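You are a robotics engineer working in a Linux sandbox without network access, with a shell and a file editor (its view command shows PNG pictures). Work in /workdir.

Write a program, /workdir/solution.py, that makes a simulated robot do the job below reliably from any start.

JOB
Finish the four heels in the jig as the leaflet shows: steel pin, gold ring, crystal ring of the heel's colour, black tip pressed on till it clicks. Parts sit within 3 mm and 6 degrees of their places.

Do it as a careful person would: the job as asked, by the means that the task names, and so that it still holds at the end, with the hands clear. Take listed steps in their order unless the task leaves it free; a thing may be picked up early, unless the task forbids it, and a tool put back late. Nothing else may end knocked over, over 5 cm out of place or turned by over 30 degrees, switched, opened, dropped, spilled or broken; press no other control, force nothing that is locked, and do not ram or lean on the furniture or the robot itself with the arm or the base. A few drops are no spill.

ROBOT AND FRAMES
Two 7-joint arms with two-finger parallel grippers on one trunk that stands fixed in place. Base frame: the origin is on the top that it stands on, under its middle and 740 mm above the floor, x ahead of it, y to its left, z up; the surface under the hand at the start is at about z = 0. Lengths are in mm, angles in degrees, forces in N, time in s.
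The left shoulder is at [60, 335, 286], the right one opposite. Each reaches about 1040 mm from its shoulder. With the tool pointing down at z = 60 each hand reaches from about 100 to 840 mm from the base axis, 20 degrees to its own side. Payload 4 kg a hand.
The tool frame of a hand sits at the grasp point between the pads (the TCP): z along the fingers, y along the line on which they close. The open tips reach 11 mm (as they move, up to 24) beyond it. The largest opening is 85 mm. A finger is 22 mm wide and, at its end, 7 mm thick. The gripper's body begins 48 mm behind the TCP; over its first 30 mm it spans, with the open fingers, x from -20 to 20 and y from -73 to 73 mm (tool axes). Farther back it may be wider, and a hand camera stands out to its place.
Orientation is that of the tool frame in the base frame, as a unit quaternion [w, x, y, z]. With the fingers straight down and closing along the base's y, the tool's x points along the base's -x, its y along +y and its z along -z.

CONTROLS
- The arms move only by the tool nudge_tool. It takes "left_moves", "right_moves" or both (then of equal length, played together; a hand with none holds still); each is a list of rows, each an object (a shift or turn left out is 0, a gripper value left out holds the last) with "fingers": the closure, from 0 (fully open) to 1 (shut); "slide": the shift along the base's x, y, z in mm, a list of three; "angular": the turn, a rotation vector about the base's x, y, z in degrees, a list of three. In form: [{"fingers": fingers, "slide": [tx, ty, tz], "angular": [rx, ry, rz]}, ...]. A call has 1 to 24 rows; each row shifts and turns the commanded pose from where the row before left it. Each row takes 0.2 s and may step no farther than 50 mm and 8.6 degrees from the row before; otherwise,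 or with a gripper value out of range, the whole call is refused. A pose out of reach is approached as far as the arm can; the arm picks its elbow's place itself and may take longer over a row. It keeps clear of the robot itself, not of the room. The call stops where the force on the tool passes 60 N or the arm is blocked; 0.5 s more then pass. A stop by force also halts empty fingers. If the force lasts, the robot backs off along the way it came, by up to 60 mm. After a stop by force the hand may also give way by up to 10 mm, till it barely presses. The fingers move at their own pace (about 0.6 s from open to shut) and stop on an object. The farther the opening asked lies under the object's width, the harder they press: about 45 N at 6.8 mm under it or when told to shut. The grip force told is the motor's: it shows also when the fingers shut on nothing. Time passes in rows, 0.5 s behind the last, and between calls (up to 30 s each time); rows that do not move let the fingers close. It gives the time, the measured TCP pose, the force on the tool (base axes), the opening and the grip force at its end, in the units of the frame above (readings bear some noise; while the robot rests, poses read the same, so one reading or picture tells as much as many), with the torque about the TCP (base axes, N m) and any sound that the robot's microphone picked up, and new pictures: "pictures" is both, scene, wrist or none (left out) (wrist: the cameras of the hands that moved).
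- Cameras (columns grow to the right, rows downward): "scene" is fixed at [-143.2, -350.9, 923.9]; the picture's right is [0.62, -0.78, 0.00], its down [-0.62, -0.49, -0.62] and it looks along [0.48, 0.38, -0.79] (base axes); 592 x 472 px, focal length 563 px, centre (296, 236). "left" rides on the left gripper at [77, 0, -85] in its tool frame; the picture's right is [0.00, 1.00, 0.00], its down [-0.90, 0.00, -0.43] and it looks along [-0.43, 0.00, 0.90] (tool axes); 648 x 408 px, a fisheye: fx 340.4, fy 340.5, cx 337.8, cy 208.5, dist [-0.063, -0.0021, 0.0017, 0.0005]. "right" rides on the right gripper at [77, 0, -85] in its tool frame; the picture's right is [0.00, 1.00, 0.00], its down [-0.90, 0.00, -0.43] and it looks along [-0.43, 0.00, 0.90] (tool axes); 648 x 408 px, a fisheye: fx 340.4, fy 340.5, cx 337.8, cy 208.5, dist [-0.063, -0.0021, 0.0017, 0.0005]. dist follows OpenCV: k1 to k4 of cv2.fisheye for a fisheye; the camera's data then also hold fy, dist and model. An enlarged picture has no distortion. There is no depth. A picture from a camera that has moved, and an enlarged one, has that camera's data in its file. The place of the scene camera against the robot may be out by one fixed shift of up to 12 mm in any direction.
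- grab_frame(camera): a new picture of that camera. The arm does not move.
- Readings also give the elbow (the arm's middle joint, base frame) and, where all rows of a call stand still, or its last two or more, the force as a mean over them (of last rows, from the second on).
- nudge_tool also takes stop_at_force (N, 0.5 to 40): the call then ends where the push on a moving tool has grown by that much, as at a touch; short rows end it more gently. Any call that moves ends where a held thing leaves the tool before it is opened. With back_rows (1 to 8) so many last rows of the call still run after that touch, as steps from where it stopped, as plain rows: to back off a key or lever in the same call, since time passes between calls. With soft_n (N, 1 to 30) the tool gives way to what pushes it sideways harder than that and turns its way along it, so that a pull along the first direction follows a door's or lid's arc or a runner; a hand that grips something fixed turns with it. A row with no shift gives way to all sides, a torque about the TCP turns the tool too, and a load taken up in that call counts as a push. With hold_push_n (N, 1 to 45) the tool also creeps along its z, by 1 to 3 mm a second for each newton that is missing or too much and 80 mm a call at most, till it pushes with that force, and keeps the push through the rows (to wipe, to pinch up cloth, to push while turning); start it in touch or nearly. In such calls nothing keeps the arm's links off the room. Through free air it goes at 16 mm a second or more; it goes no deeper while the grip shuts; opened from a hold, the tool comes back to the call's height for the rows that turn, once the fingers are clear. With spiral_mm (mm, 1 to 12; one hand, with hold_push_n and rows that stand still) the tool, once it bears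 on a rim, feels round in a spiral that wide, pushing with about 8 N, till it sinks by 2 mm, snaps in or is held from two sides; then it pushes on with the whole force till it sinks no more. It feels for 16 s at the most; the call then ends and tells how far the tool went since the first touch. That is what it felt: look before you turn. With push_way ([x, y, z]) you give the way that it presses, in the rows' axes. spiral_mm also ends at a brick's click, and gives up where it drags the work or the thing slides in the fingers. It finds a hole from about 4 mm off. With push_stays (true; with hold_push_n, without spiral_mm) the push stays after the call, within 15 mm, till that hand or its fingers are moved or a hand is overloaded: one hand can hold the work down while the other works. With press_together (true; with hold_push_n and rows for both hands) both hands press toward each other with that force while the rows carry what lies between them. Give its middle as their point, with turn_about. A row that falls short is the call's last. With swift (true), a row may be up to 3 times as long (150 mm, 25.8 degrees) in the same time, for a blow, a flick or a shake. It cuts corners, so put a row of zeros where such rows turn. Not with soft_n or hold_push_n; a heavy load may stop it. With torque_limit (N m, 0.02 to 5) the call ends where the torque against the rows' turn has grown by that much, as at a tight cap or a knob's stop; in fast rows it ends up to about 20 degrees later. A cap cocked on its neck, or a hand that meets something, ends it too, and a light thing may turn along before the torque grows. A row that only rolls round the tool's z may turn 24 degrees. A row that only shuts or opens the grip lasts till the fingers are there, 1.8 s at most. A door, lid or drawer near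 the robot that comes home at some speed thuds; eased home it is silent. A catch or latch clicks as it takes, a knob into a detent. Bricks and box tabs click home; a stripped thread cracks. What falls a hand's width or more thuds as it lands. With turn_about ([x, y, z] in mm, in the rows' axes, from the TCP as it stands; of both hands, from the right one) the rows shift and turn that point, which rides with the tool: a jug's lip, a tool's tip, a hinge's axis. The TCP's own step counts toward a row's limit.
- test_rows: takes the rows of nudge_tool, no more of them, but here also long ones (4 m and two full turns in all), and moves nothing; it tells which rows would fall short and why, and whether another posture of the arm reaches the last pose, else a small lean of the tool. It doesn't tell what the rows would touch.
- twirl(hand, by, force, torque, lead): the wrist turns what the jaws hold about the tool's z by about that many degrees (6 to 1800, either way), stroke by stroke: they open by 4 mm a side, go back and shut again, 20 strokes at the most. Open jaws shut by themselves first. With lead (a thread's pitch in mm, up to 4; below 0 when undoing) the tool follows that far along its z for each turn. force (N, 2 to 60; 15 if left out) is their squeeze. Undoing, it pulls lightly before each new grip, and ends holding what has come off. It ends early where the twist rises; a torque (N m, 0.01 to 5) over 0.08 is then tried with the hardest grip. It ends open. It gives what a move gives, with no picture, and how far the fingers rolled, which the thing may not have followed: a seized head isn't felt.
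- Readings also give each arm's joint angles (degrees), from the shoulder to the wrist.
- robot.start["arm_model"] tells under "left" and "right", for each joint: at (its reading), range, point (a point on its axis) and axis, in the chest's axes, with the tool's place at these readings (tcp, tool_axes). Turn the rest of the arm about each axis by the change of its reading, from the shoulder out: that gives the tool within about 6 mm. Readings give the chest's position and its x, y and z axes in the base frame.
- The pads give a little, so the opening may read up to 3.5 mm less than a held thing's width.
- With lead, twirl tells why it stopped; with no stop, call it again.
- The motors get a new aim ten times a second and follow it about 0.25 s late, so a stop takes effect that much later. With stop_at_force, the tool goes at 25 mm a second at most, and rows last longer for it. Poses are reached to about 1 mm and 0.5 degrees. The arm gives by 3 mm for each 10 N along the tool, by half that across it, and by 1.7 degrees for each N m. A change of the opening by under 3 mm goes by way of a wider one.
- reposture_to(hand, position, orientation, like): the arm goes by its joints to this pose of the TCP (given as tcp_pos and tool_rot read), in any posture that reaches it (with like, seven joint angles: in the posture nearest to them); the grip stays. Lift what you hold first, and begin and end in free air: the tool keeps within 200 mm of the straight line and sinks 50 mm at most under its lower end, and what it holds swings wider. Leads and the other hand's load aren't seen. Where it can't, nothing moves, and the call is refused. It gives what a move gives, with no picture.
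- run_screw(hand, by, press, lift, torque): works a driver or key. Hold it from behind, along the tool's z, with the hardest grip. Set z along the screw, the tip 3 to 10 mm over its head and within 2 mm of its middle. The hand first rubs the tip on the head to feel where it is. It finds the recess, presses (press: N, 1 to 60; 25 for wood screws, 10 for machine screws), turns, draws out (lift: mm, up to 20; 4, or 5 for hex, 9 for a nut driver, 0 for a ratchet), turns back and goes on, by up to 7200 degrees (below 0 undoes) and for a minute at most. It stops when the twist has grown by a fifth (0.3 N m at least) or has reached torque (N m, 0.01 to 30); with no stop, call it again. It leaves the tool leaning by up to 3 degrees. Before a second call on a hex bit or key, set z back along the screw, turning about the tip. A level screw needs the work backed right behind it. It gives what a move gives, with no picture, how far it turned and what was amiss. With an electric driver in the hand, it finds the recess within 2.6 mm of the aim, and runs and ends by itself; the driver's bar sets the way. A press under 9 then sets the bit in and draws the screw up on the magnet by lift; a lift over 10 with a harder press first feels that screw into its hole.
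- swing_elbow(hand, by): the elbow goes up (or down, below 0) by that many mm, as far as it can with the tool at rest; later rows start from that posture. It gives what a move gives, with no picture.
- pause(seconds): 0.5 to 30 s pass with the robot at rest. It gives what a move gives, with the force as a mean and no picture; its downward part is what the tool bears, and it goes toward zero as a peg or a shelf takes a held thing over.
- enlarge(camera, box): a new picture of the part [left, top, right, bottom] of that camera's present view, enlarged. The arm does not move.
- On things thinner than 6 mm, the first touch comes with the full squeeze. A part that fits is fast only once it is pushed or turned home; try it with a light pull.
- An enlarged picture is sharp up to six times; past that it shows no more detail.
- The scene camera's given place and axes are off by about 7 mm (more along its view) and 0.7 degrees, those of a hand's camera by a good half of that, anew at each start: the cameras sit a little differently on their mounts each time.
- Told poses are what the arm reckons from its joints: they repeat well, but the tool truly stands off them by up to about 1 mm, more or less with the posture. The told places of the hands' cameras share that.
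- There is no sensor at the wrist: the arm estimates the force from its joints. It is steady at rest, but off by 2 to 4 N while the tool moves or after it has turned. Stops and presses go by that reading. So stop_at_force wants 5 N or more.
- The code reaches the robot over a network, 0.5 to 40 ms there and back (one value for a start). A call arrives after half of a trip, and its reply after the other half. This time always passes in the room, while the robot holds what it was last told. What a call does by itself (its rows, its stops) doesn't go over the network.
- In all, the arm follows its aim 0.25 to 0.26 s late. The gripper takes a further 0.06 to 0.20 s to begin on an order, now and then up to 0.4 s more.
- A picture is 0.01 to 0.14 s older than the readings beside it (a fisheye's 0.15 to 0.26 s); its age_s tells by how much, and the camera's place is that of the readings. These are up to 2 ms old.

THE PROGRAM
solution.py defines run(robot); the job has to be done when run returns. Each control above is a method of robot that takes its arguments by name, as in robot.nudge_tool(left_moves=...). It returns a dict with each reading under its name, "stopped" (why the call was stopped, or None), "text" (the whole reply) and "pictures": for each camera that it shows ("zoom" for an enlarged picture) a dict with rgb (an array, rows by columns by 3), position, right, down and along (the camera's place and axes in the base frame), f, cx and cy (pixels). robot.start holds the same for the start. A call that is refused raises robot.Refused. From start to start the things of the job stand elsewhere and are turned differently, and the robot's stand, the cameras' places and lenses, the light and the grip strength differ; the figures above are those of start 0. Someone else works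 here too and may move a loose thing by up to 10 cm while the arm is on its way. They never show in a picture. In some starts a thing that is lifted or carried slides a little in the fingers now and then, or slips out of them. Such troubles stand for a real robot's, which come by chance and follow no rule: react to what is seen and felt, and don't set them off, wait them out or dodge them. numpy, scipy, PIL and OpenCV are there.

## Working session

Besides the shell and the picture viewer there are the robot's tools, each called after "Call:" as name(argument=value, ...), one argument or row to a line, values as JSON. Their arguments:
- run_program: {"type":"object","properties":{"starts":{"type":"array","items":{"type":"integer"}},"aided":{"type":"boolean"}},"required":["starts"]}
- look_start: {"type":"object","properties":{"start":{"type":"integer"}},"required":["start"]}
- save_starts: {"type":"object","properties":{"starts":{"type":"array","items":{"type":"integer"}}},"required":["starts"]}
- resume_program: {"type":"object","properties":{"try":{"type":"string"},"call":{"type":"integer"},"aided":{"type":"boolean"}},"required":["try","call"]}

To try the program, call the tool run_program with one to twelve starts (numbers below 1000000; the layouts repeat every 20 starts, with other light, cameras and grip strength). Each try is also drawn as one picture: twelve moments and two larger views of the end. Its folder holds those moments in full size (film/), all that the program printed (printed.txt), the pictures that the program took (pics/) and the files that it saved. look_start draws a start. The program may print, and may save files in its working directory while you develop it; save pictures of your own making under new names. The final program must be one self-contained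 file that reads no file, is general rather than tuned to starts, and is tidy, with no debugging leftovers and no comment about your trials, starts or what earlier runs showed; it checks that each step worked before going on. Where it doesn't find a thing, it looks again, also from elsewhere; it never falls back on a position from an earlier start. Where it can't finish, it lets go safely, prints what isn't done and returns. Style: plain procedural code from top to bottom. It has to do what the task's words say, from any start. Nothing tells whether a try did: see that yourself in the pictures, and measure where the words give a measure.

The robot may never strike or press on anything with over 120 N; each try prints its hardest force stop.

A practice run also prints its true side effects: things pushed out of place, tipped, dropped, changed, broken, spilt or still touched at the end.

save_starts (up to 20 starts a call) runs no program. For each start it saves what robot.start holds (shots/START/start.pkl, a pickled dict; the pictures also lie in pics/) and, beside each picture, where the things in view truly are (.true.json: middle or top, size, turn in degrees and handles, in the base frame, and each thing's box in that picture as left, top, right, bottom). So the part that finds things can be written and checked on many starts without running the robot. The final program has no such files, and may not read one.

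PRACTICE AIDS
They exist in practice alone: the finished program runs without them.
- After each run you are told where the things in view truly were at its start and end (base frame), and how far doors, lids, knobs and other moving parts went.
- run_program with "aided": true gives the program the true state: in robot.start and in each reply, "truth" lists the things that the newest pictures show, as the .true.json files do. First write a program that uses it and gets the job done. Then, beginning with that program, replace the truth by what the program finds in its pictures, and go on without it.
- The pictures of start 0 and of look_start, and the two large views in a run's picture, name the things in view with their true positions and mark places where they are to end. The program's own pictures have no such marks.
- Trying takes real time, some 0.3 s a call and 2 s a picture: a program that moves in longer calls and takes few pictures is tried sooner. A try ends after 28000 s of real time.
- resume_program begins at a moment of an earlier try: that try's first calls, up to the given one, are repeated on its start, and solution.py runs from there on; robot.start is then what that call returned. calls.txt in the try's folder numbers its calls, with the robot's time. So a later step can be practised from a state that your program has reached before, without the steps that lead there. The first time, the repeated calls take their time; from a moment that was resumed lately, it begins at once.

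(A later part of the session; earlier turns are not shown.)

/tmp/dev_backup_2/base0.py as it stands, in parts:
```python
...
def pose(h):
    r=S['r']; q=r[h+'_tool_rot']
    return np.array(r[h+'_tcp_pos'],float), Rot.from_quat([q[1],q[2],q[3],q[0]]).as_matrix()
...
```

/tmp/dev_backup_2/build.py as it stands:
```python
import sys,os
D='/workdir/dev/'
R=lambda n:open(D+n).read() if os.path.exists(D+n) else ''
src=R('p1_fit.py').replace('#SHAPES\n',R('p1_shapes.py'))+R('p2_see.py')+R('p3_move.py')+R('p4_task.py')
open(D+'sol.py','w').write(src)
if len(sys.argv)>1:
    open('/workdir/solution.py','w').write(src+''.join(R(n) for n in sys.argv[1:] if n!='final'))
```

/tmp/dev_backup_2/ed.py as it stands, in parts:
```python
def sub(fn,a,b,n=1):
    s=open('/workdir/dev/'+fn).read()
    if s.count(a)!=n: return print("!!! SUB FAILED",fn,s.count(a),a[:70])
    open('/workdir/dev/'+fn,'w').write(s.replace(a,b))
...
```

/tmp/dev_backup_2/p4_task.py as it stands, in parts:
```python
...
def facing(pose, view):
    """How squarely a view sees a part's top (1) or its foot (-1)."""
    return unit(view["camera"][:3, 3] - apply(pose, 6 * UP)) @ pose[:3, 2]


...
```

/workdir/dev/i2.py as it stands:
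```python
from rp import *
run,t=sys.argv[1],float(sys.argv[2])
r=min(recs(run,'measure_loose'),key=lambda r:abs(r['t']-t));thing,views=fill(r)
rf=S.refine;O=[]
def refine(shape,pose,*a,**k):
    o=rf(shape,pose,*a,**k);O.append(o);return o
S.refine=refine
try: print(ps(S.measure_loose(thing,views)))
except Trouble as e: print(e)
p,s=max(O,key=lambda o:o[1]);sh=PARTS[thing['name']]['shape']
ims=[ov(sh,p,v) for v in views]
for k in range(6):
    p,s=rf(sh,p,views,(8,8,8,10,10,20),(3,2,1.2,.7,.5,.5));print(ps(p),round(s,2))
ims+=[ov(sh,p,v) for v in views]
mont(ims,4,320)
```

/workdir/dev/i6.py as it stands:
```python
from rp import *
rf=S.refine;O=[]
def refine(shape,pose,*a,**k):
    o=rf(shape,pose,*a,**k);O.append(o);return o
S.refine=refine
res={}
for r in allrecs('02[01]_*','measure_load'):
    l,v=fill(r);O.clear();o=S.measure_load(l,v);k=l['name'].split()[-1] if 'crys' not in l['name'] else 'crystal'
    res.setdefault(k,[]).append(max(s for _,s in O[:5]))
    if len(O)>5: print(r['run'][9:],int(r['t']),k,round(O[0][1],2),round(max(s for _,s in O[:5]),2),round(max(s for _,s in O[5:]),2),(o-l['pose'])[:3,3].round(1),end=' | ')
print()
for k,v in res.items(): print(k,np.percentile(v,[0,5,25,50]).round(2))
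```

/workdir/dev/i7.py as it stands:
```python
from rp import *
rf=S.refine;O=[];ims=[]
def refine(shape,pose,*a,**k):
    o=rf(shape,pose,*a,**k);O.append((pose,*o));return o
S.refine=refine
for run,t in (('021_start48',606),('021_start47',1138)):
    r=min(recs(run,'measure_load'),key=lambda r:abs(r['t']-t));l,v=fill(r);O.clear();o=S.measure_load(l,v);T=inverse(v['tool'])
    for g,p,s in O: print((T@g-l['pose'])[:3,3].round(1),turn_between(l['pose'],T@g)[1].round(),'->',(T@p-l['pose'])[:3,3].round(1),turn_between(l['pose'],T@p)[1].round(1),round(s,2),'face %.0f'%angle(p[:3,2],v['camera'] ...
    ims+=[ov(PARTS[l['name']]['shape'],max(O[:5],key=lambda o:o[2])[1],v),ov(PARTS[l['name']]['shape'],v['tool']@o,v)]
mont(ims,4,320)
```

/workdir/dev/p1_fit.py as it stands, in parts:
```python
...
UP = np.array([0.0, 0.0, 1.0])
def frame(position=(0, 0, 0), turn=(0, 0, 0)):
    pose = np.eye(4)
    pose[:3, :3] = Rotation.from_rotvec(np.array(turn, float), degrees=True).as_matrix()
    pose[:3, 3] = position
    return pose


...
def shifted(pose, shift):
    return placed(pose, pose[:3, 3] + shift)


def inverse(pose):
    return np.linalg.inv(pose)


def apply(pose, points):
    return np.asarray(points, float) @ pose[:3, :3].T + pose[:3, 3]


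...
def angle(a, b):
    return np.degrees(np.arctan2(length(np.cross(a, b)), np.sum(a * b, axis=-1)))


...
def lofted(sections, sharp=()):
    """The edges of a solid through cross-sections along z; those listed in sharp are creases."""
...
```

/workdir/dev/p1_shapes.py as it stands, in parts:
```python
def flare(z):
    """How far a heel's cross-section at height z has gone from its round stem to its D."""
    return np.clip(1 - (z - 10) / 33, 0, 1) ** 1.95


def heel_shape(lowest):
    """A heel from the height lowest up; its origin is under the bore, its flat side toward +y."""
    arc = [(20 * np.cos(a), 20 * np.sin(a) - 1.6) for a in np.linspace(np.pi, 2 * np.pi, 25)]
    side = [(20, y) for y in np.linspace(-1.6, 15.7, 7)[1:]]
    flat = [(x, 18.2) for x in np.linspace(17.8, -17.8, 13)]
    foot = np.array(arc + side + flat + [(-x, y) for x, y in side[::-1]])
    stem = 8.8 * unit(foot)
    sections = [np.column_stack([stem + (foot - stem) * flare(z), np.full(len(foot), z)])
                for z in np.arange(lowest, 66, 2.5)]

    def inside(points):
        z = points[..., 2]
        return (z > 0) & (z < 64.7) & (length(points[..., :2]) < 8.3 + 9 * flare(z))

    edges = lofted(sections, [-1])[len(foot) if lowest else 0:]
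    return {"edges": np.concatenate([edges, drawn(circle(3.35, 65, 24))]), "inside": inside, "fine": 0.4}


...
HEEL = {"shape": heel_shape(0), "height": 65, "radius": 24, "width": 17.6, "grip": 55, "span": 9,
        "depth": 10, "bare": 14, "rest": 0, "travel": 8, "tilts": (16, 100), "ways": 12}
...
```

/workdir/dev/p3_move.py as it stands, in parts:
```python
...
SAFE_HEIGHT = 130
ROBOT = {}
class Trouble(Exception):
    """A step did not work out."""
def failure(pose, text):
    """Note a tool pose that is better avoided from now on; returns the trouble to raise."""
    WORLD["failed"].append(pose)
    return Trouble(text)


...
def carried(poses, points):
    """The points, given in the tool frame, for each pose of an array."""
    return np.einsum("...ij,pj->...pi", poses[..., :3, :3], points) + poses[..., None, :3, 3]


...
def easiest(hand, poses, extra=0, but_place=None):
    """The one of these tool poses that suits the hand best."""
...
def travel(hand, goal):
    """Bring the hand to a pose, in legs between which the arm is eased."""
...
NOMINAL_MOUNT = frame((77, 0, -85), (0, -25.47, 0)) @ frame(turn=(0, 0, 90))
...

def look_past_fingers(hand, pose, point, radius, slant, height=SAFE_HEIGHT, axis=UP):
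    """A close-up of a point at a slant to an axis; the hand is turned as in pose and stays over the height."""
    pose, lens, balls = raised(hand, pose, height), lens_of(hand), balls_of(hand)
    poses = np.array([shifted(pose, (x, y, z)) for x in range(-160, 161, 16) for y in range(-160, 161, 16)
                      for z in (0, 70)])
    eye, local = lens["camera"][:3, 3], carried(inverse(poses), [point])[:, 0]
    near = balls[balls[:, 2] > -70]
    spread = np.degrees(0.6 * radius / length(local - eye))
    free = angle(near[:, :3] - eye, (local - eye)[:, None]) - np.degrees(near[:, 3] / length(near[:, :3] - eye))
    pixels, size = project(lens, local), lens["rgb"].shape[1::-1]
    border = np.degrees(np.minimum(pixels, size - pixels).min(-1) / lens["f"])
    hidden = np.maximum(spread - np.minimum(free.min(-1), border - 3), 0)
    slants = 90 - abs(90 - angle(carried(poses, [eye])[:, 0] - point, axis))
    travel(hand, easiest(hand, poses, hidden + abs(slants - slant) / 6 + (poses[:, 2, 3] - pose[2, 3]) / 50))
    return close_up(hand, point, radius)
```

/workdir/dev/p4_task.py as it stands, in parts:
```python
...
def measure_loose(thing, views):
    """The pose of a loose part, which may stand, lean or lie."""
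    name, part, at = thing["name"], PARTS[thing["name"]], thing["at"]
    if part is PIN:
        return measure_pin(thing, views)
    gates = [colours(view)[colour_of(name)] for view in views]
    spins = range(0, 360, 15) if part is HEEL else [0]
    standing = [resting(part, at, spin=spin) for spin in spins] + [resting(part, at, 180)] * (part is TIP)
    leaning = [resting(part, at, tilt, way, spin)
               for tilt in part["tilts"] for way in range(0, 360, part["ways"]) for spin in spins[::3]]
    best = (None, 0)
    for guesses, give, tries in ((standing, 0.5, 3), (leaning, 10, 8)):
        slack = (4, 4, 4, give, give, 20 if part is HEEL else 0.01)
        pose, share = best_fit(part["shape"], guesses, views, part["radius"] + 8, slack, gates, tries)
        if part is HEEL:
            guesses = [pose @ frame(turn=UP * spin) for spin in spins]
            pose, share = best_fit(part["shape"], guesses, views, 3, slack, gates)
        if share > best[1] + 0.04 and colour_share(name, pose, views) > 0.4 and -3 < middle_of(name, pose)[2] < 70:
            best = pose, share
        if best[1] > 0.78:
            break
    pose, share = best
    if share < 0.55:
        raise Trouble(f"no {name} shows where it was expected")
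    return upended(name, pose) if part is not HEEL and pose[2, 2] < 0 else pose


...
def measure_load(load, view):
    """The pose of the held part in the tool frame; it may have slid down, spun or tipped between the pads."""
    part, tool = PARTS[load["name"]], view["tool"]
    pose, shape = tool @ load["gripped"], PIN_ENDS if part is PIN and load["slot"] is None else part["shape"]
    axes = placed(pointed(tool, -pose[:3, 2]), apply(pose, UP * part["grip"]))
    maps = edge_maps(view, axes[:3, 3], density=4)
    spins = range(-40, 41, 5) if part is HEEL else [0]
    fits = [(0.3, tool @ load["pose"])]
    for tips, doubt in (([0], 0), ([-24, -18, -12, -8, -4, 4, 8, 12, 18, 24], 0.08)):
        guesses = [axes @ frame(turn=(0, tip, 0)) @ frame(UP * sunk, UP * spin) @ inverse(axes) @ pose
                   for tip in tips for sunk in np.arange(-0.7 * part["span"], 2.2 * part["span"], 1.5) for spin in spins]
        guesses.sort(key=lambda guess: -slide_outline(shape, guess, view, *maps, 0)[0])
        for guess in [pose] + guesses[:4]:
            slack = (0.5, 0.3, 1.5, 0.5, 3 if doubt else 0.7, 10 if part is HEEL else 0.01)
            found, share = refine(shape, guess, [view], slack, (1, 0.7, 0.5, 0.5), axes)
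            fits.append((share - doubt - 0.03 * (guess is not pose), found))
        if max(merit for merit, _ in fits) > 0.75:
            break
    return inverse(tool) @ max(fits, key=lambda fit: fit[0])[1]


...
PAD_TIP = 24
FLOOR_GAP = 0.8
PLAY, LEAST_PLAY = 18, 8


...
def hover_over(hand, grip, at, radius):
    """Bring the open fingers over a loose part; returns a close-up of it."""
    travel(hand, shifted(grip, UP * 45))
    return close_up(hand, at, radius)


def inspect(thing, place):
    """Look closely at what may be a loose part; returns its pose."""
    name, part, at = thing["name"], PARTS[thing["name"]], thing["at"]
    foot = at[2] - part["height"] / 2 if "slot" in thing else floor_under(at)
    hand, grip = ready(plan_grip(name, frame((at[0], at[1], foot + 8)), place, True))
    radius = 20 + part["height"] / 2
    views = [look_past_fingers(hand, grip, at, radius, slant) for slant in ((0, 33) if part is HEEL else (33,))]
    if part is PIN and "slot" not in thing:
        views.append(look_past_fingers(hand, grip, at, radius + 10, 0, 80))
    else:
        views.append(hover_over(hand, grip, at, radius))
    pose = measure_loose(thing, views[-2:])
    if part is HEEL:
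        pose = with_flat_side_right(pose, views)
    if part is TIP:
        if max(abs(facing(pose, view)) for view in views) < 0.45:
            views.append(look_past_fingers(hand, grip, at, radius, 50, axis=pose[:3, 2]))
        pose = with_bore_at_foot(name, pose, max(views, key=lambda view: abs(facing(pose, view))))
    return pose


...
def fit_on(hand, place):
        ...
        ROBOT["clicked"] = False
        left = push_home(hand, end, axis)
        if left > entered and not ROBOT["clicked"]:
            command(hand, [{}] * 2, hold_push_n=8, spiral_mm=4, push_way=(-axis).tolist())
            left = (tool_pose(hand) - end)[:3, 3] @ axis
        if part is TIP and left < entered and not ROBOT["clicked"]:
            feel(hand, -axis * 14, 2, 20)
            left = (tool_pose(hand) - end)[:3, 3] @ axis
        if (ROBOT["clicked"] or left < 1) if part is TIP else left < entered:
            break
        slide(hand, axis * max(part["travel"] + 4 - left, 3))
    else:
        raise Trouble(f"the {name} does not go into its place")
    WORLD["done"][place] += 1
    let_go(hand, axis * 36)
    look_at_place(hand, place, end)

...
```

View /workdir/pics/m1.png

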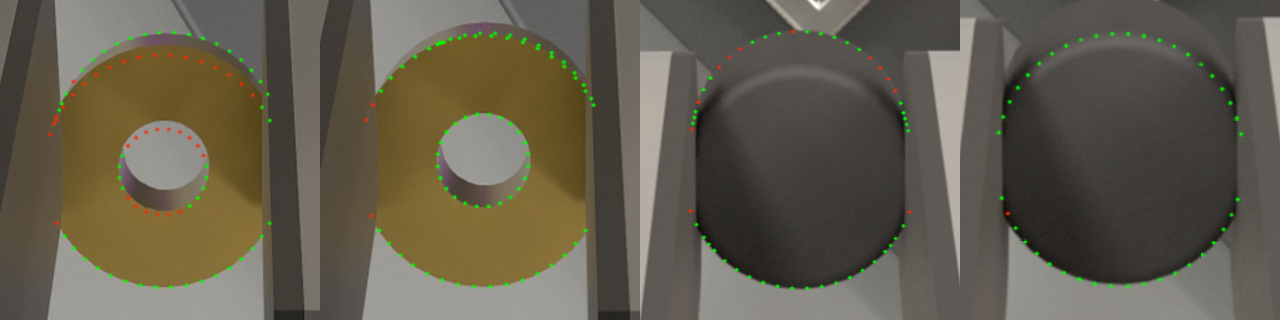

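```bash
cd /workdir/dev; python3 - <<'E'
from ed import *
sub('p3_move.py','''def look_past_fingers(hand, pose, point, radius, slant, height=SAFE_HEIGHT, axis=UP):
    """A close-up of a point at a slant to an axis; the hand is turned as in pose and stays over the height."""''',
'''def look_past_fingers(hand, pose, point, radius, slant, height=SAFE_HEIGHT, axis=UP, not_from=-UP):
    """A close-up of a point at a slant to an axis; the hand is turned as in pose and stays over the height."""''')
sub('p3_move.py','''    slants = 90 - abs(90 - angle(carried(poses, [eye])[:, 0] - point, axis))
    travel(hand, easiest(hand, poses, hidden + abs(slants - slant) / 6 + (poses[:, 2, 3] - pose[2, 3]) / 50))''',
'''    sights = carried(poses, [eye])[:, 0] - point
    askew = abs(90 - abs(90 - angle(sights, axis)) - slant) / 6 + np.maximum(20 - angle(sights, not_from), 0) / 3
    travel(hand, easiest(hand, poses, hidden + askew + (poses[:, 2, 3] - pose[2, 3]) / 50))''')
sub('p4_task.py','''    radius = 20 + part["height"] / 2
    views = [look_past_fingers(hand, grip, at, radius, slant) for slant in ((0, 33) if part is HEEL else (33,))]
''','''    radius, sight = 20 + part["height"] / 2, apply(grip, NOMINAL_MOUNT[:3, 3]) + UP * HOVER - at
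    views = [look_past_fingers(hand, grip, at, radius, 0)] if part is HEEL else []
    views.append(look_past_fingers(hand, grip, at, radius, 33, not_from=sight))
''')
sub('p4_task.py','travel(hand, shifted(grip, UP * 45))','travel(hand, shifted(grip, UP * HOVER))')
sub('p4_task.py','FLOOR_GAP = 0.8\n','FLOOR_GAP = 0.8\nHOVER = 45\n')
sub('p4_task.py','''        raise Trouble(f"no {name} shows where it was expected")''','''        raise failure(views[-1]["tool"], f"no {name} shows where it was expected")''')
sub('p4_task.py','''    for tips, doubt in (([0], 0), ([-24, -18, -12, -8, -4, 4, 8, 12, 18, 24], 0.08)):
        guesses = [axes @ frame(turn=(0, tip, 0)) @ frame(UP * sunk, UP * spin) @ inverse(axes) @ pose
                   for tip in tips for sunk in np.arange(-0.7 * part["span"], 2.2 * part["span"], 1.5) for spin in spins]
''','''    for tips in ([0], [-24, -18, -12, -8, -4, 4, 8, 12, 18, 24]):
        guesses = [axes @ frame(turn=(0, tip, 0)) @ frame(UP * sunk, UP * spin) @ inverse(axes) @ pose
                   for tip, sunk, spin in product(tips, sinkings, spins)]
''')
sub('p4_task.py','''    spins = range(-40, 41, 5) if part is HEEL else [0]
''','''    spins = range(-40, 41, 5) if part is HEEL else [0]
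    sinkings = np.arange(-0.7 * part["span"], 2.2 * part["span"], 1.5)
''')
sub('p4_task.py','3 if doubt else 0.7','3 if any(tips) else 0.7')
sub('p4_task.py','''            fits.append((share - doubt - 0.03 * (guess is not pose), found))
''','''            # Seen end on, a part's two rims fall together, so that such a pose fits too easily.
            doubt = any(tips) * (0.3 if facing(found, view) > 0.99 else 0.08) + 0.03 * (guess is not pose)
            fits.append((share - doubt, found))
''')
sub('p4_task.py','(ROBOT["clicked"] or left < 1) if','(ROBOT["clicked"] or -2 < left < 1) if')
sub('p1_shapes.py','lofted(sections, [-1])','lofted(sections, [0, -1])')
sub('p1_shapes.py','< 8.3 + 9 * flare(z))','< 8.3 + 9 * flare(z) + 0.2 * flare(z) * np.maximum(-points[..., 1], 0))') if 0 else None
E
python3 build.py; python3 i2.py 021_start55 336
```

```text
[174.1 413.6  19.3] t99.5 y80.6
[174.2 413.6  19.3] t99.5 y80.6 0.83
[174.2 413.6  19.3] t99.5 y80.6 0.83
[174.2 413.6  19.3] t99.5 y80.6 0.83
[174.2 413.6  19.3] t99.5 y80.6 0.83
[174.2 413.6  19.3] t99.5 y80.6 0.83
[174.2 413.6  19.3] t99.5 y80.6 0.83
```

View /workdir/pics/m1.png

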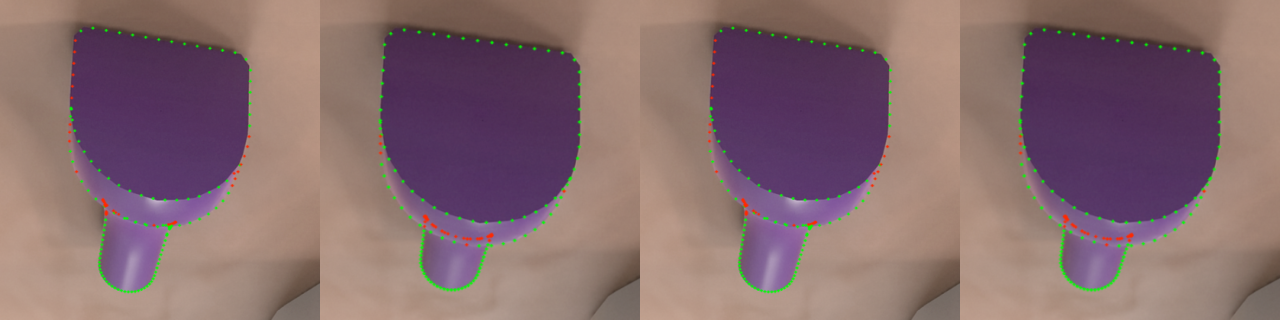

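```bash
cd /workdir/dev; python3 i7.py >/dev/null; python3 i6.py | tr '|' '\n' | grep -v pin; python3 build.py devwrap.py; awk 'length>120' sol.py; python3 smoke.py 2>&1 | tail -3
```

```text
 38 1163 tip 0.71 0.71 0.72 [-0.2  0.   0.4] 
 46 360 heel 0.29 0.31 0.31 [-0.  0.  0.] 
 46 400 heel 0.3 0.35 0.28 [-0.3 -0.6 -1. ] 
 46 1132 ring 0.1 0.11 0.12 [ 0. -0. -0.] 
 46 1164 ring 0.14 0.14 0.16 [ 0. -0.  0.] 
 46 1199 ring 0.11 0.13 0.14 [-0. -0. -0.] 
 47 1138 tip 0.71 0.77 0.95 [-1. -0.  3.] 
 48 606 ring 0.3 0.58 0.96 [-2.6  0.1  6. ] 
 
heel [0.31 0.83 0.93 0.96]
ring [0.11 0.81 0.94 0.96]
crystal [0.78 0.82 0.86 0.89]
tip [0.71 0.89 0.94 0.98]

  64.9 c49 END [0, 0, 0, 0] cpu 11
```

Call:
run_program(
  starts=[55,46,57,59,61,62,63,64,65,66,67,68],
)

```text
start 55: the program ran to its end; ended at 978 s after 650 calls; force stops 0; side effects: none; picture: runs/022_start55/film.png
truly, at the start (base frame, mm): heel jig middle [301.0, 116.0, 19.0], turned -172.0 degrees; pink heel middle [517.0, 163.0, 42.0], turned 35.0 degrees; steel heel pin middle [480.0, -145.0, 39.0], turned -90.0 degrees; gold ring middle [477.0, -354.0, 13.0], turned 100.0 degrees; pink crystal ring middle [337.0, -13.0, 13.0], turned 142.0 degrees; pink heel middle [278.0, 460.0, 42.0], turned -40.0 degrees; steel heel pin middle [480.0, -185.0, 39.0], turned -90.0 degrees; gold ring middle [469.0, -45.0, 13.0], turned -64.0 degrees; pink crystal ring middle [578.0, -282.0, 13.0], turned 143.0 degrees; purple heel middle [499.0, 231.0, 42.0], turned -30.0 degrees; steel heel pin middle [480.0, -225.0, 39.0], turned -90.0 degrees; gold ring middle [417.0, -338.0, 13.0], turned -63.0 degrees; purple crystal ring middle [355.0, -163.0, 13.0], turned -78.0 degrees; purple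 heel middle [228.0, 392.0, 42.0], turned 64.0 degrees; steel heel pin middle [480.0, -265.0, 39.0], turned -90.0 degrees; gold ring middle [335.0, -67.0, 13.0], turned 163.0 degrees
truly, at the end (base frame, mm): heel jig middle [301.0, 116.0, 19.0], turned -172.0 degrees; pink heel middle [409.0, 127.0, 54.0], turned -175.0 degrees; steel heel pin middle [409.0, 126.0, 85.0], turned -91.0 degrees; gold ring middle [266.0, 106.0, 90.0], turned 140.0 degrees; pink crystal ring middle [409.0, 126.0, 98.0], turned 141.0 degrees; pink heel middle [338.0, 118.0, 54.0], turned -172.0 degrees; steel heel pin middle [338.0, 116.0, 85.0], turned -90.0 degrees; gold ring middle [409.0, 126.0, 90.0], turned -63.0 degrees; pink crystal ring middle [338.0, 116.0, 98.0], turned 144.0 degrees; purple heel middle [195.0, 98.0, 54.0], turned -171.0 degrees; steel heel pin middle [266.0, 106.0, 85.0], turned -66.0 degrees; gold ring middle [338.0, 116.0, 90.0], turned -32.0 degrees; purple crystal ring middle [195.0, 96.0, 98.0], turned -48.0 degrees; purple heel middle [266.0, 108.0, 54.0], turned -171.0 degrees; steel heel pin middle [195.0, 96.0, 84.0], turned -52.0 degrees; gold ring middle [195.0, 96.0, 90.0], turned 172.0 degrees

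start 46: the program ran to its end; ended at 1607 s after 939 calls; force stops 0; side effects: none; picture: runs/022_start46/film.png
truly, at the start (base frame, mm): heel jig middle [469.0, 165.0, 19.0], turned 104.0 degrees; pink heel middle [354.0, 562.0, 42.0], turned -117.0 degrees; steel heel pin middle [480.0, -45.0, 39.0], turned -90.0 degrees; gold ring middle [189.0, 177.0, 4.0], turned 78.0 degrees; pink crystal ring middle [359.0, 32.0, 13.0], turned 111.0 degrees; pink heel middle [349.0, 169.0, 42.0], turned 88.0 degrees; steel heel pin middle [480.0, -85.0, 39.0], turned -90.0 degrees; gold ring middle [458.0, -240.0, 13.0], turned -6.0 degrees; pink crystal ring middle [285.0, -117.0, 13.0], turned -109.0 degrees; purple heel middle [281.0, 185.0, 42.0], turned 67.0 degrees; steel heel pin middle [480.0, -125.0, 39.0], turned -90.0 degrees; gold ring middle [271.0, -183.0, 13.0], turned -3.0 degrees; purple crystal ring middle [227.0, -48.0, 13.0], turned -62.0 degrees; purple heel middle [254.0, 374.0, 42.0], turned 106.0 degrees; steel heel pin middle [480.0, -165.0, 39.0], turned -90.0 degrees; gold ring middle [234.0, -124.0, 13.0], turned -170.0 degrees
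truly, at the end (base frame, mm): heel jig middle [469.0, 165.0, 19.0], turned 104.0 degrees; pink heel middle [473.0, 130.0, 54.0], turned 104.0 degrees; gold ring middle [454.0, 198.0, 90.0], turned 17.0 degrees; pink crystal ring middle [488.0, 60.0, 98.0], turned 111.0 degrees; pink heel middle [491.0, 60.0, 54.0], turned 104.0 degrees; gold ring middle [439.0, 269.0, 90.0], turned -20.0 degrees; pink crystal ring middle [471.0, 129.0, 98.0], turned -118.0 degrees; purple heel middle [440.0, 269.0, 54.0], turned 104.0 degrees; purple crystal ring middle [455.0, 198.0, 98.0], turned -133.0 degrees; purple heel middle [457.0, 199.0, 54.0], turned 103.0 degrees; purple crystal ring middle [439.0, 268.0, 98.0], turned 57.0 degrees; black heel tip middle [471.0, 129.0, 108.0], turned -47.0 degrees; black heel tip middle [438.0, 268.0, 108.0], turned -170.0 degrees; black heel tip middle [455.0, 198.0, 108.0], turned -85.0 degrees; black heel tip middle [594.0, 216.0, 9.0], turned -56.0 degrees; folded teal t-shirt middle [384.0, -482.0, 29.0], turned -89.0 degrees
Not done: heel 1 lacks black tip

start 57: the program ran to its end; ended at 1176 s after 742 calls; force stops 0; side effects: none; picture: runs/022_start57/film.png
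truly, at the start (base frame, mm): heel jig middle [399.0, 263.0, 19.0], turned 174.0 degrees; pink heel middle [233.0, 520.0, 42.0], turned 23.0 degrees; steel heel pin middle [480.0, -45.0, 39.0], turned -90.0 degrees; gold ring middle [310.0, -163.0, 13.0], turned 146.0 degrees; pink crystal ring middle [191.0, -110.0, 4.0], turned -21.0 degrees; pink heel middle [411.0, 532.0, 42.0], turned 20.0 degrees; steel heel pin middle [480.0, -85.0, 39.0], turned -90.0 degrees; gold ring middle [183.0, 193.0, 4.0], turned 112.0 degrees; pink crystal ring middle [276.0, 98.0, 13.0], turned 118.0 degrees; purple heel middle [303.0, 531.0, 42.0], turned 5.0 degrees; steel heel pin middle [480.0, -125.0, 39.0], turned -90.0 degrees; gold ring middle [357.0, 66.0, 13.0], turned -153.0 degrees; purple crystal ring middle [244.0, -159.0, 13.0], turned 23.0 degrees; purple heel middle [491.0, 558.0, 42.0], turned 168.0 degrees; steel heel pin middle [480.0, -165.0, 39.0], turned -90.0 degrees; gold ring middle [303.0, -266.0, 13.0], turned 81.0 degrees
truly, at the end (base frame, mm): heel jig middle [399.0, 263.0, 19.0], turned 174.0 degrees; pink heel middle [434.0, 255.0, 54.0], turned 174.0 degrees; steel heel pin middle [506.0, 246.0, 85.0], turned -82.0 degrees; gold ring middle [362.0, 261.0, 90.0], turned 116.0 degrees; pink crystal ring middle [507.0, 246.0, 98.0], turned -21.0 degrees; pink heel middle [506.0, 248.0, 54.0], turned 174.0 degrees; steel heel pin middle [434.0, 253.0, 85.0], turned 71.0 degrees; gold ring middle [434.0, 253.0, 90.0], turned 33.0 degrees; pink crystal ring middle [434.0, 253.0, 98.0], turned 120.0 degrees; purple heel middle [362.0, 263.0, 54.0], turned 173.0 degrees; steel heel pin middle [362.0, 262.0, 85.0], turned -90.0 degrees; gold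 ring middle [290.0, 269.0, 90.0], turned -153.0 degrees; purple crystal ring middle [362.0, 261.0, 98.0], turned -58.0 degrees; purple heel middle [291.0, 272.0, 54.0], turned 174.0 degrees; steel heel pin middle [291.0, 269.0, 85.0], turned -98.0 degrees; gold ring middle [506.0, 246.0, 90.0], turned 116.0 degrees

start 59: the program ran to its end; ended at 1176 s after 756 calls; force stops 0; side effects: none; picture: runs/022_start59/film.png
truly, at the start (base frame, mm): heel jig middle [445.0, 370.0, 19.0], turned -90.0 degrees; pink heel middle [244.0, 518.0, 42.0], turned 169.0 degrees; steel heel pin middle [480.0, 155.0, 39.0], turned -90.0 degrees; gold ring middle [229.0, 214.0, 13.0], turned 179.0 degrees; pink crystal ring middle [366.0, 455.0, 13.0], turned 17.0 degrees; pink heel middle [380.0, 606.0, 42.0], turned 70.0 degrees; steel heel pin middle [480.0, 115.0, 39.0], turned -90.0 degrees; gold ring middle [405.0, 163.0, 13.0], turned 39.0 degrees; pink crystal ring middle [312.0, 343.0, 13.0], turned 129.0 degrees; purple heel middle [506.0, 706.0, 42.0], turned -55.0 degrees; steel heel pin middle [480.0, 75.0, 39.0], turned -90.0 degrees; gold ring middle [372.0, 373.0, 13.0], turned -37.0 degrees; purple crystal ring middle [424.0, 85.0, 13.0], turned 177.0 degrees; purple heel middle [190.0, 439.0, 39.0], turned 25.0 degrees; steel heel pin middle [480.0, 35.0, 39.0], turned -90.0 degrees; gold ring middle [537.0, 282.0, 13.0], turned 39.0 degrees
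truly, at the end (base frame, mm): heel jig middle [445.0, 370.0, 19.0], turned -90.0 degrees; pink heel middle [449.0, 478.0, 54.0], turned -90.0 degrees; gold ring middle [450.0, 478.0, 90.0], turned 175.0 degrees; pink crystal ring middle [452.0, 407.0, 98.0], turned 16.0 degrees; pink heel middle [450.0, 406.0, 54.0], turned -90.0 degrees; gold ring middle [450.0, 334.0, 90.0], turned 119.0 degrees; pink crystal ring middle [451.0, 478.0, 98.0], turned 130.0 degrees; purple heel middle [449.0, 334.0, 54.0], turned -90.0 degrees; gold ring middle [452.0, 263.0, 90.0], turned -37.0 degrees; purple crystal ring middle [452.0, 262.0, 98.0], turned -172.0 degrees; purple heel middle [450.0, 263.0, 54.0], turned -90.0 degrees; gold ring middle [452.0, 406.0, 90.0], turned 60.0 degrees; purple crystal ring middle [451.0, 334.0, 98.0], turned -17.0 degrees; black heel tip middle [451.0, 334.0, 108.0], turned 31.0 degrees; black heel tip middle [452.0, 263.0, 108.0], turned -99.0 degrees; black heel tip middle [452.0, 406.0, 108.0], turned -76.0 degrees

start 61: the program ran to its end; ended at 1072 s after 714 calls; force stops 0; side effects: none; picture: runs/022_start61/film.png
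truly, at the start (base frame, mm): heel jig middle [545.0, 386.0, 19.0], turned -166.0 degrees; pink heel middle [184.0, 424.0, 33.0], turned 6.0 degrees; steel heel pin middle [480.0, 255.0, 39.0], turned -90.0 degrees; gold ring middle [422.0, 220.0, 13.0], turned -127.0 degrees; pink crystal ring middle [483.0, 52.0, 13.0], turned -113.0 degrees; pink heel middle [342.0, 627.0, 42.0], turned -157.0 degrees; steel heel pin middle [480.0, 215.0, 39.0], turned -90.0 degrees; gold ring middle [328.0, 536.0, 13.0], turned -22.0 degrees; pink crystal ring middle [291.0, 345.0, 13.0], turned 138.0 degrees; purple heel middle [533.0, 743.0, 42.0], turned 90.0 degrees; steel heel pin middle [480.0, 175.0, 39.0], turned -90.0 degrees; gold ring middle [196.0, 347.0, 9.0], turned 88.0 degrees; purple crystal ring middle [225.0, 291.0, 13.0], turned -173.0 degrees; purple heel middle [268.0, 525.0, 42.0], turned -70.0 degrees; steel heel pin middle [480.0, 135.0, 39.0], turned -90.0 degrees; gold ring middle [320.0, 60.0, 13.0], turned 144.0 degrees
truly, at the end (base frame, mm): heel jig middle [545.0, 386.0, 19.0], turned -166.0 degrees; pink heel middle [651.0, 409.0, 53.0], turned -165.0 degrees; steel heel pin middle [652.0, 407.0, 84.0], turned -68.0 degrees; gold ring middle [582.0, 390.0, 90.0], turned -126.0 degrees; pink crystal ring middle [582.0, 389.0, 98.0], turned -112.0 degrees; pink heel middle [581.0, 391.0, 53.0], turned -166.0 degrees; steel heel pin middle [582.0, 389.0, 84.0], turned -90.0 degrees; gold ring middle [652.0, 407.0, 90.0], turned -23.0 degrees; pink crystal ring middle [652.0, 407.0, 98.0], turned -152.0 degrees; purple heel middle [442.0, 356.0, 54.0], turned -166.0 degrees; steel heel pin middle [511.0, 372.0, 85.0], turned -87.0 degrees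; gold ring middle [442.0, 354.0, 90.0], turned -22.0 degrees; purple crystal ring middle [442.0, 355.0, 98.0], turned 138.0 degrees; purple heel middle [511.0, 373.0, 54.0], turned -165.0 degrees; gold ring middle [511.0, 371.0, 90.0], turned 173.0 degrees; purple crystal ring middle [511.0, 371.0, 98.0], turned 62.0 degrees

start 62: the program ran to its end; ended at 1134 s after 741 calls; force stops 0; side effects: none; picture: runs/022_start62/film.png
truly, at the start (base frame, mm): heel jig middle [445.0, 270.0, 19.0], turned -90.0 degrees; pink heel middle [237.0, 520.0, 42.0], turned 141.0 degrees; steel heel pin middle [480.0, 55.0, 39.0], turned -90.0 degrees; gold ring middle [549.0, -92.0, 13.0], turned -37.0 degrees; pink crystal ring middle [71.0, 90.0, 4.0], turned 24.0 degrees; pink heel middle [268.0, 384.0, 42.0], turned -151.0 degrees; steel heel pin middle [480.0, 15.0, 39.0], turned -90.0 degrees; gold ring middle [536.0, -4.0, 13.0], turned -56.0 degrees; pink crystal ring middle [115.0, -16.0, 4.0], turned 7.0 degrees; purple heel middle [312.0, 555.0, 42.0], turned 69.0 degrees; steel heel pin middle [480.0, -25.0, 39.0], turned -90.0 degrees; gold ring middle [291.0, 229.0, 13.0], turned 129.0 degrees; purple crystal ring middle [341.0, 203.0, 13.0], turned 89.0 degrees; purple heel middle [551.0, 334.0, 42.0], turned -1.0 degrees; steel heel pin middle [480.0, -65.0, 39.0], turned -90.0 degrees; gold ring middle [423.0, -127.0, 13.0], turned 125.0 degrees
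truly, at the end (base frame, mm): heel jig middle [445.0, 270.0, 19.0], turned -90.0 degrees; pink heel middle [448.0, 306.0, 54.0], turned -89.0 degrees; pink crystal ring middle [451.0, 377.0, 98.0], turned 24.0 degrees; pink heel middle [449.0, 378.0, 54.0], turned -89.0 degrees; steel heel pin middle [450.0, 306.0, 85.0], turned -97.0 degrees; gold ring middle [451.0, 235.0, 90.0], turned -31.0 degrees; pink crystal ring middle [450.0, 306.0, 98.0], turned -174.0 degrees; purple heel middle [449.0, 163.0, 54.0], turned -90.0 degrees; steel heel pin middle [451.0, 235.0, 85.0], turned -103.0 degrees; gold ring middle [451.0, 163.0, 90.0], turned 119.0 degrees; purple crystal ring middle [451.0, 163.0, 98.0], turned 89.0 degrees; purple heel middle [448.0, 235.0, 54.0], turned -90.0 degrees; gold ring middle [451.0, 306.0, 90.0], turned 127.0 degrees; purple crystal ring middle [450.0, 235.0, 98.0], turned -49.0 degrees; black heel tip middle [451.0, 163.0, 108.0], turned -78.0 degrees; black heel tip middle [451.0, 378.0, 108.0], turned 51.0 degrees

start 63: the program ran to its end; ended at 1033 s after 683 calls; force stops 0; side effects: none; picture: runs/022_start63/film.png
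truly, at the start (base frame, mm): heel jig middle [481.0, 506.0, 19.0], turned 103.0 degrees; pink heel middle [209.0, 675.0, 42.0], turned -105.0 degrees; steel heel pin middle [480.0, 255.0, 39.0], turned -90.0 degrees; gold ring middle [284.0, 185.0, 13.0], turned 129.0 degrees; pink crystal ring middle [535.0, 224.0, 13.0], turned -85.0 degrees; pink heel middle [405.0, 808.0, 42.0], turned 35.0 degrees; steel heel pin middle [480.0, 215.0, 39.0], turned -90.0 degrees; gold ring middle [569.0, 306.0, 13.0], turned -71.0 degrees; pink crystal ring middle [367.0, 461.0, 13.0], turned 52.0 degrees; purple heel middle [262.0, 540.0, 42.0], turned -156.0 degrees; steel heel pin middle [480.0, 175.0, 39.0], turned -90.0 degrees; gold ring middle [247.0, 429.0, 13.0], turned 56.0 degrees; purple crystal ring middle [397.0, 234.0, 13.0], turned -84.0 degrees; purple heel middle [503.0, 842.0, 42.0], turned -114.0 degrees; steel heel pin middle [480.0, 135.0, 39.0], turned -90.0 degrees; gold ring middle [371.0, 148.0, 13.0], turned 47.0 degrees
truly, at the end (base frame, mm): heel jig middle [481.0, 506.0, 19.0], turned 103.0 degrees; pink heel middle [502.0, 401.0, 54.0], turned 103.0 degrees; gold ring middle [467.0, 539.0, 90.0], turned 153.0 degrees; pink crystal ring middle [501.0, 400.0, 98.0], turned -74.0 degrees; pink heel middle [485.0, 471.0, 54.0], turned 104.0 degrees; gold ring middle [483.0, 470.0, 90.0], turned -61.0 degrees; pink crystal ring middle [483.0, 470.0, 98.0], turned 52.0 degrees; purple heel middle [469.0, 540.0, 54.0], turned 104.0 degrees; gold ring middle [501.0, 400.0, 90.0], turned 56.0 degrees; purple crystal ring middle [467.0, 540.0, 98.0], turned -74.0 degrees; purple heel middle [451.0, 610.0, 54.0], turned 104.0 degrees; gold ring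 middle [449.0, 609.0, 90.0], turned 96.0 degrees; purple crystal ring middle [449.0, 609.0, 98.0], turned 6.0 degrees; black heel tip middle [500.0, 400.0, 108.0], turned 140.0 degrees; black heel tip middle [467.0, 540.0, 108.0], turned -120.0 degrees; black heel tip middle [449.0, 610.0, 108.0], turned 12.0 degrees

start 64: the program ran to its end; ended at 1006 s after 659 calls; force stops 0; side effects: none; picture: runs/022_start64/film.png
truly, at the start (base frame, mm): heel jig middle [395.0, 320.0, 19.0], turned -90.0 degrees; pink heel middle [136.0, 409.0, 38.0], turned 56.0 degrees; steel heel pin middle [430.0, 105.0, 39.0], turned -90.0 degrees; gold ring middle [511.0, -24.0, 13.0], turned -177.0 degrees; pink crystal ring middle [269.0, 295.0, 13.0], turned -167.0 degrees; pink heel middle [491.0, 366.0, 42.0], turned 138.0 degrees; steel heel pin middle [430.0, 65.0, 39.0], turned -90.0 degrees; gold ring middle [171.0, 333.0, 13.0], turned -61.0 degrees; pink crystal ring middle [247.0, -74.0, 13.0], turned -59.0 degrees; purple heel middle [384.0, 625.0, 42.0], turned 72.0 degrees; steel heel pin middle [430.0, 25.0, 39.0], turned -90.0 degrees; gold ring middle [292.0, 47.0, 13.0], turned -100.0 degrees; purple crystal ring middle [164.0, 124.0, 13.0], turned -110.0 degrees; purple heel middle [233.0, 646.0, 42.0], turned -122.0 degrees; steel heel pin middle [430.0, -15.0, 39.0], turned -90.0 degrees; gold ring middle [296.0, -30.0, 13.0], turned 18.0 degrees
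truly, at the end (base frame, mm): heel jig middle [395.0, 320.0, 19.0], turned -90.0 degrees; pink heel middle [399.0, 357.0, 54.0], turned -90.0 degrees; gold ring middle [402.0, 284.0, 90.0], turned -177.0 degrees; pink crystal ring middle [402.0, 356.0, 98.0], turned 150.0 degrees; pink heel middle [400.0, 428.0, 54.0], turned -90.0 degrees; gold ring middle [402.0, 357.0, 90.0], turned -102.0 degrees; pink crystal ring middle [402.0, 429.0, 98.0], turned -101.0 degrees; purple heel middle [400.0, 284.0, 54.0], turned -90.0 degrees; gold ring middle [402.0, 428.0, 90.0], turned -60.0 degrees; purple crystal ring middle [402.0, 284.0, 98.0], turned -151.0 degrees; purple heel middle [400.0, 212.0, 54.0], turned -90.0 degrees; gold ring middle [402.0, 212.0, 90.0], turned 15.0 degrees; purple crystal ring middle [401.0, 212.0, 98.0], turned -156.0 degrees; black heel tip middle [402.0, 285.0, 108.0], turned -167.0 degrees; black heel tip middle [402.0, 212.0, 108.0], turned 31.0 degrees; black heel tip middle [402.0, 428.0, 108.0], turned 46.0 degrees

start 65: the program ran to its end; ended at 1166 s after 738 calls; force stops 0; side effects: none; picture: runs/022_start65/film.png
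truly, at the start (base frame, mm): heel jig middle [218.0, 395.0, 19.0], turned 89.0 degrees; pink heel middle [425.0, 579.0, 42.0], turned -14.0 degrees; steel heel pin middle [480.0, 55.0, 39.0], turned -90.0 degrees; gold ring middle [455.0, 211.0, 13.0], turned -67.0 degrees; pink crystal ring middle [536.0, 270.0, 13.0], turned 152.0 degrees; pink heel middle [443.0, 421.0, 42.0], turned 88.0 degrees; steel heel pin middle [480.0, 15.0, 39.0], turned -90.0 degrees; gold ring middle [459.0, -146.0, 13.0], turned 84.0 degrees; pink crystal ring middle [336.0, -121.0, 13.0], turned -114.0 degrees; purple heel middle [499.0, 587.0, 42.0], turned -41.0 degrees; steel heel pin middle [480.0, -25.0, 39.0], turned -90.0 degrees; gold ring middle [302.0, 244.0, 13.0], turned 65.0 degrees; purple crystal ring middle [218.0, 121.0, 13.0], turned -95.0 degrees; purple heel middle [332.0, 381.0, 42.0], turned 29.0 degrees; steel heel pin middle [480.0, -65.0, 39.0], turned -90.0 degrees; gold ring middle [361.0, -162.0, 13.0], turned 93.0 degrees
truly, at the end (base frame, mm): heel jig middle [218.0, 395.0, 19.0], turned 89.0 degrees; pink heel middle [214.0, 359.0, 53.0], turned 87.0 degrees; pink heel middle [212.0, 288.0, 53.0], turned 89.0 degrees; gold ring middle [212.0, 359.0, 90.0], turned 94.0 degrees; purple heel middle [216.0, 503.0, 53.0], turned 89.0 degrees; gold ring middle [213.0, 432.0, 90.0], turned 15.0 degrees; purple heel middle [215.0, 432.0, 53.0], turned 90.0 degrees; purple crystal ring middle [213.0, 431.0, 98.0], turned -123.0 degrees; black heel tip middle [210.0, 288.0, 108.0], turned -80.0 degrees; black heel tip middle [213.0, 432.0, 108.0], turned 128.0 degrees; black heel tip middle [214.0, 503.0, 108.0], turned 176.0 degrees; black heel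 tip middle [212.0, 359.0, 108.0], turned 113.0 degrees; folded teal t-shirt middle [384.0, -382.0, 29.0], turned -89.0 degrees; folded teal t-shirt middle [391.0, -379.0, 9.0], turned -91.0 degrees

start 66: the program ran to its end; ended at 1094 s after 719 calls; force stops 0; side effects: none; picture: runs/022_start66/film.png
truly, at the start (base frame, mm): heel jig middle [469.0, 165.0, 19.0], turned 104.0 degrees; pink heel middle [354.0, 562.0, 42.0], turned -117.0 degrees; steel heel pin middle [480.0, -45.0, 39.0], turned -90.0 degrees; gold ring middle [189.0, 177.0, 4.0], turned 78.0 degrees; pink crystal ring middle [359.0, 32.0, 13.0], turned 111.0 degrees; pink heel middle [349.0, 169.0, 42.0], turned 88.0 degrees; steel heel pin middle [480.0, -85.0, 39.0], turned -90.0 degrees; gold ring middle [458.0, -240.0, 13.0], turned -6.0 degrees; pink crystal ring middle [285.0, -117.0, 13.0], turned -109.0 degrees; purple heel middle [281.0, 185.0, 42.0], turned 67.0 degrees; steel heel pin middle [480.0, -125.0, 39.0], turned -90.0 degrees; gold ring middle [271.0, -183.0, 13.0], turned -3.0 degrees; purple crystal ring middle [227.0, -48.0, 13.0], turned -62.0 degrees; purple heel middle [254.0, 374.0, 42.0], turned 106.0 degrees; steel heel pin middle [480.0, -165.0, 39.0], turned -90.0 degrees; gold ring middle [234.0, -124.0, 13.0], turned -170.0 degrees
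truly, at the end (base frame, mm): heel jig middle [469.0, 165.0, 19.0], turned 104.0 degrees; pink heel middle [474.0, 130.0, 54.0], turned 103.0 degrees; gold ring middle [455.0, 199.0, 90.0], turned 17.0 degrees; pink crystal ring middle [472.0, 129.0, 98.0], turned 91.0 degrees; pink heel middle [491.0, 60.0, 54.0], turned 104.0 degrees; gold ring middle [438.0, 269.0, 90.0], turned -16.0 degrees; purple heel middle [440.0, 270.0, 54.0], turned 104.0 degrees; gold ring middle [489.0, 59.0, 90.0], turned 18.0 degrees; purple crystal ring middle [456.0, 199.0, 98.0], turned -143.0 degrees; purple heel middle [457.0, 200.0, 54.0], turned 106.0 degrees; steel heel pin middle [438.0, 269.0, 85.0], turned 65.0 degrees; purple crystal ring middle [438.0, 269.0, 98.0], turned 78.0 degrees; black heel tip middle [489.0, 59.0, 108.0], turned -18.0 degrees; black heel tip middle [438.0, 269.0, 108.0], turned 116.0 degrees; black heel tip middle [455.0, 199.0, 108.0], turned -105.0 degrees; black heel tip middle [472.0, 129.0, 108.0], turned 74.0 degrees

start 67: the program ran to its end; ended at 1180 s after 751 calls; force stops 0; side effects: none; picture: runs/022_start67/film.png
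truly, at the start (base frame, mm): heel jig middle [395.0, 120.0, 19.0], turned -90.0 degrees; pink heel middle [472.0, 388.0, 42.0], turned 70.0 degrees; steel heel pin middle [430.0, -95.0, 39.0], turned -90.0 degrees; gold ring middle [178.0, 177.0, 13.0], turned -69.0 degrees; pink crystal ring middle [309.0, 157.0, 13.0], turned -105.0 degrees; pink heel middle [497.0, 172.0, 42.0], turned -82.0 degrees; steel heel pin middle [430.0, -135.0, 39.0], turned -90.0 degrees; gold ring middle [295.0, -82.0, 13.0], turned 88.0 degrees; pink crystal ring middle [489.0, -177.0, 13.0], turned -67.0 degrees; purple heel middle [282.0, 360.0, 42.0], turned 0.0 degrees; steel heel pin middle [430.0, -175.0, 39.0], turned -90.0 degrees; gold ring middle [201.0, -310.0, 13.0], turned -111.0 degrees; purple crystal ring middle [519.0, -69.0, 13.0], turned 121.0 degrees; purple heel middle [253.0, 172.0, 42.0], turned 40.0 degrees; steel heel pin middle [430.0, -215.0, 39.0], turned -90.0 degrees; gold ring middle [135.0, -52.0, 4.0], turned 109.0 degrees
truly, at the end (base frame, mm): heel jig middle [395.0, 120.0, 19.0], turned -90.0 degrees; pink heel middle [399.0, 229.0, 54.0], turned -91.0 degrees; pink crystal ring middle [401.0, 229.0, 98.0], turned -96.0 degrees; pink heel middle [399.0, 157.0, 54.0], turned -89.0 degrees; pink crystal ring middle [401.0, 157.0, 98.0], turned -26.0 degrees; purple heel middle [399.0, 85.0, 54.0], turned -90.0 degrees; gold ring middle [402.0, 11.0, 90.0], turned -111.0 degrees; purple crystal ring middle [401.0, 85.0, 98.0], turned 121.0 degrees; purple heel middle [400.0, 12.0, 54.0], turned -90.0 degrees; gold ring middle [401.0, 229.0, 90.0], turned 41.0 degrees; purple crystal ring middle [402.0, 11.0, 98.0], turned 54.0 degrees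; black heel tip middle [401.0, 85.0, 108.0], turned 42.0 degrees; black heel tip middle [402.0, 12.0, 108.0], turned -43.0 degrees; black heel tip middle [401.0, 157.0, 108.0], turned 117.0 degrees; black heel tip middle [401.0, 229.0, 108.0], turned -10.0 degrees; folded teal t-shirt middle [334.0, -532.0, 29.0], turned -89.0 degrees

start 68: the program ran to its end; ended at 1036 s after 665 calls; force stops 0; side effects: none; picture: runs/022_start68/film.png
truly, at the start (base frame, mm): heel jig middle [458.0, 268.0, 19.0], turned -105.0 degrees; pink heel middle [309.0, 420.0, 42.0], turned -158.0 degrees; steel heel pin middle [480.0, 55.0, 39.0], turned -90.0 degrees; gold ring middle [573.0, 113.0, 13.0], turned 117.0 degrees; pink crystal ring middle [235.0, 184.0, 13.0], turned 65.0 degrees; pink heel middle [235.0, 604.0, 42.0], turned 13.0 degrees; steel heel pin middle [480.0, 15.0, 39.0], turned -90.0 degrees; gold ring middle [463.0, -123.0, 13.0], turned -168.0 degrees; pink crystal ring middle [297.0, 151.0, 13.0], turned 151.0 degrees; purple heel middle [229.0, 348.0, 42.0], turned 11.0 degrees; steel heel pin middle [480.0, -25.0, 39.0], turned -90.0 degrees; gold ring middle [573.0, -5.0, 13.0], turned 40.0 degrees; purple crystal ring middle [224.0, -118.0, 13.0], turned 156.0 degrees; purple heel middle [302.0, 617.0, 42.0], turned 33.0 degrees; steel heel pin middle [480.0, -65.0, 39.0], turned -90.0 degrees; gold ring middle [302.0, -174.0, 13.0], turned -23.0 degrees
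truly, at the end (base frame, mm): heel jig middle [458.0, 268.0, 19.0], turned -105.0 degrees; pink heel middle [471.0, 302.0, 54.0], turned -105.0 degrees; gold ring middle [473.0, 301.0, 90.0], turned 115.0 degrees; pink crystal ring middle [491.0, 371.0, 98.0], turned 65.0 degrees; pink heel middle [489.0, 372.0, 54.0], turned -106.0 degrees; gold ring middle [491.0, 371.0, 90.0], turned -168.0 degrees; pink crystal ring middle [473.0, 302.0, 98.0], turned -169.0 degrees; purple heel middle [453.0, 233.0, 54.0], turned -105.0 degrees; gold ring middle [454.0, 233.0, 90.0], turned 40.0 degrees; purple crystal ring middle [438.0, 162.0, 98.0], turned 177.0 degrees; purple heel middle [435.0, 162.0, 54.0], turned -105.0 degrees; steel heel pin middle [438.0, 162.0, 85.0], turned -98.0 degrees; gold ring middle [438.0, 162.0, 90.0], turned -23.0 degrees; purple crystal ring middle [454.0, 232.0, 98.0], turned 77.0 degrees; black heel tip middle [455.0, 232.0, 108.0], turned 57.0 degrees; black heel tip middle [491.0, 371.0, 108.0], turned 146.0 degrees
```

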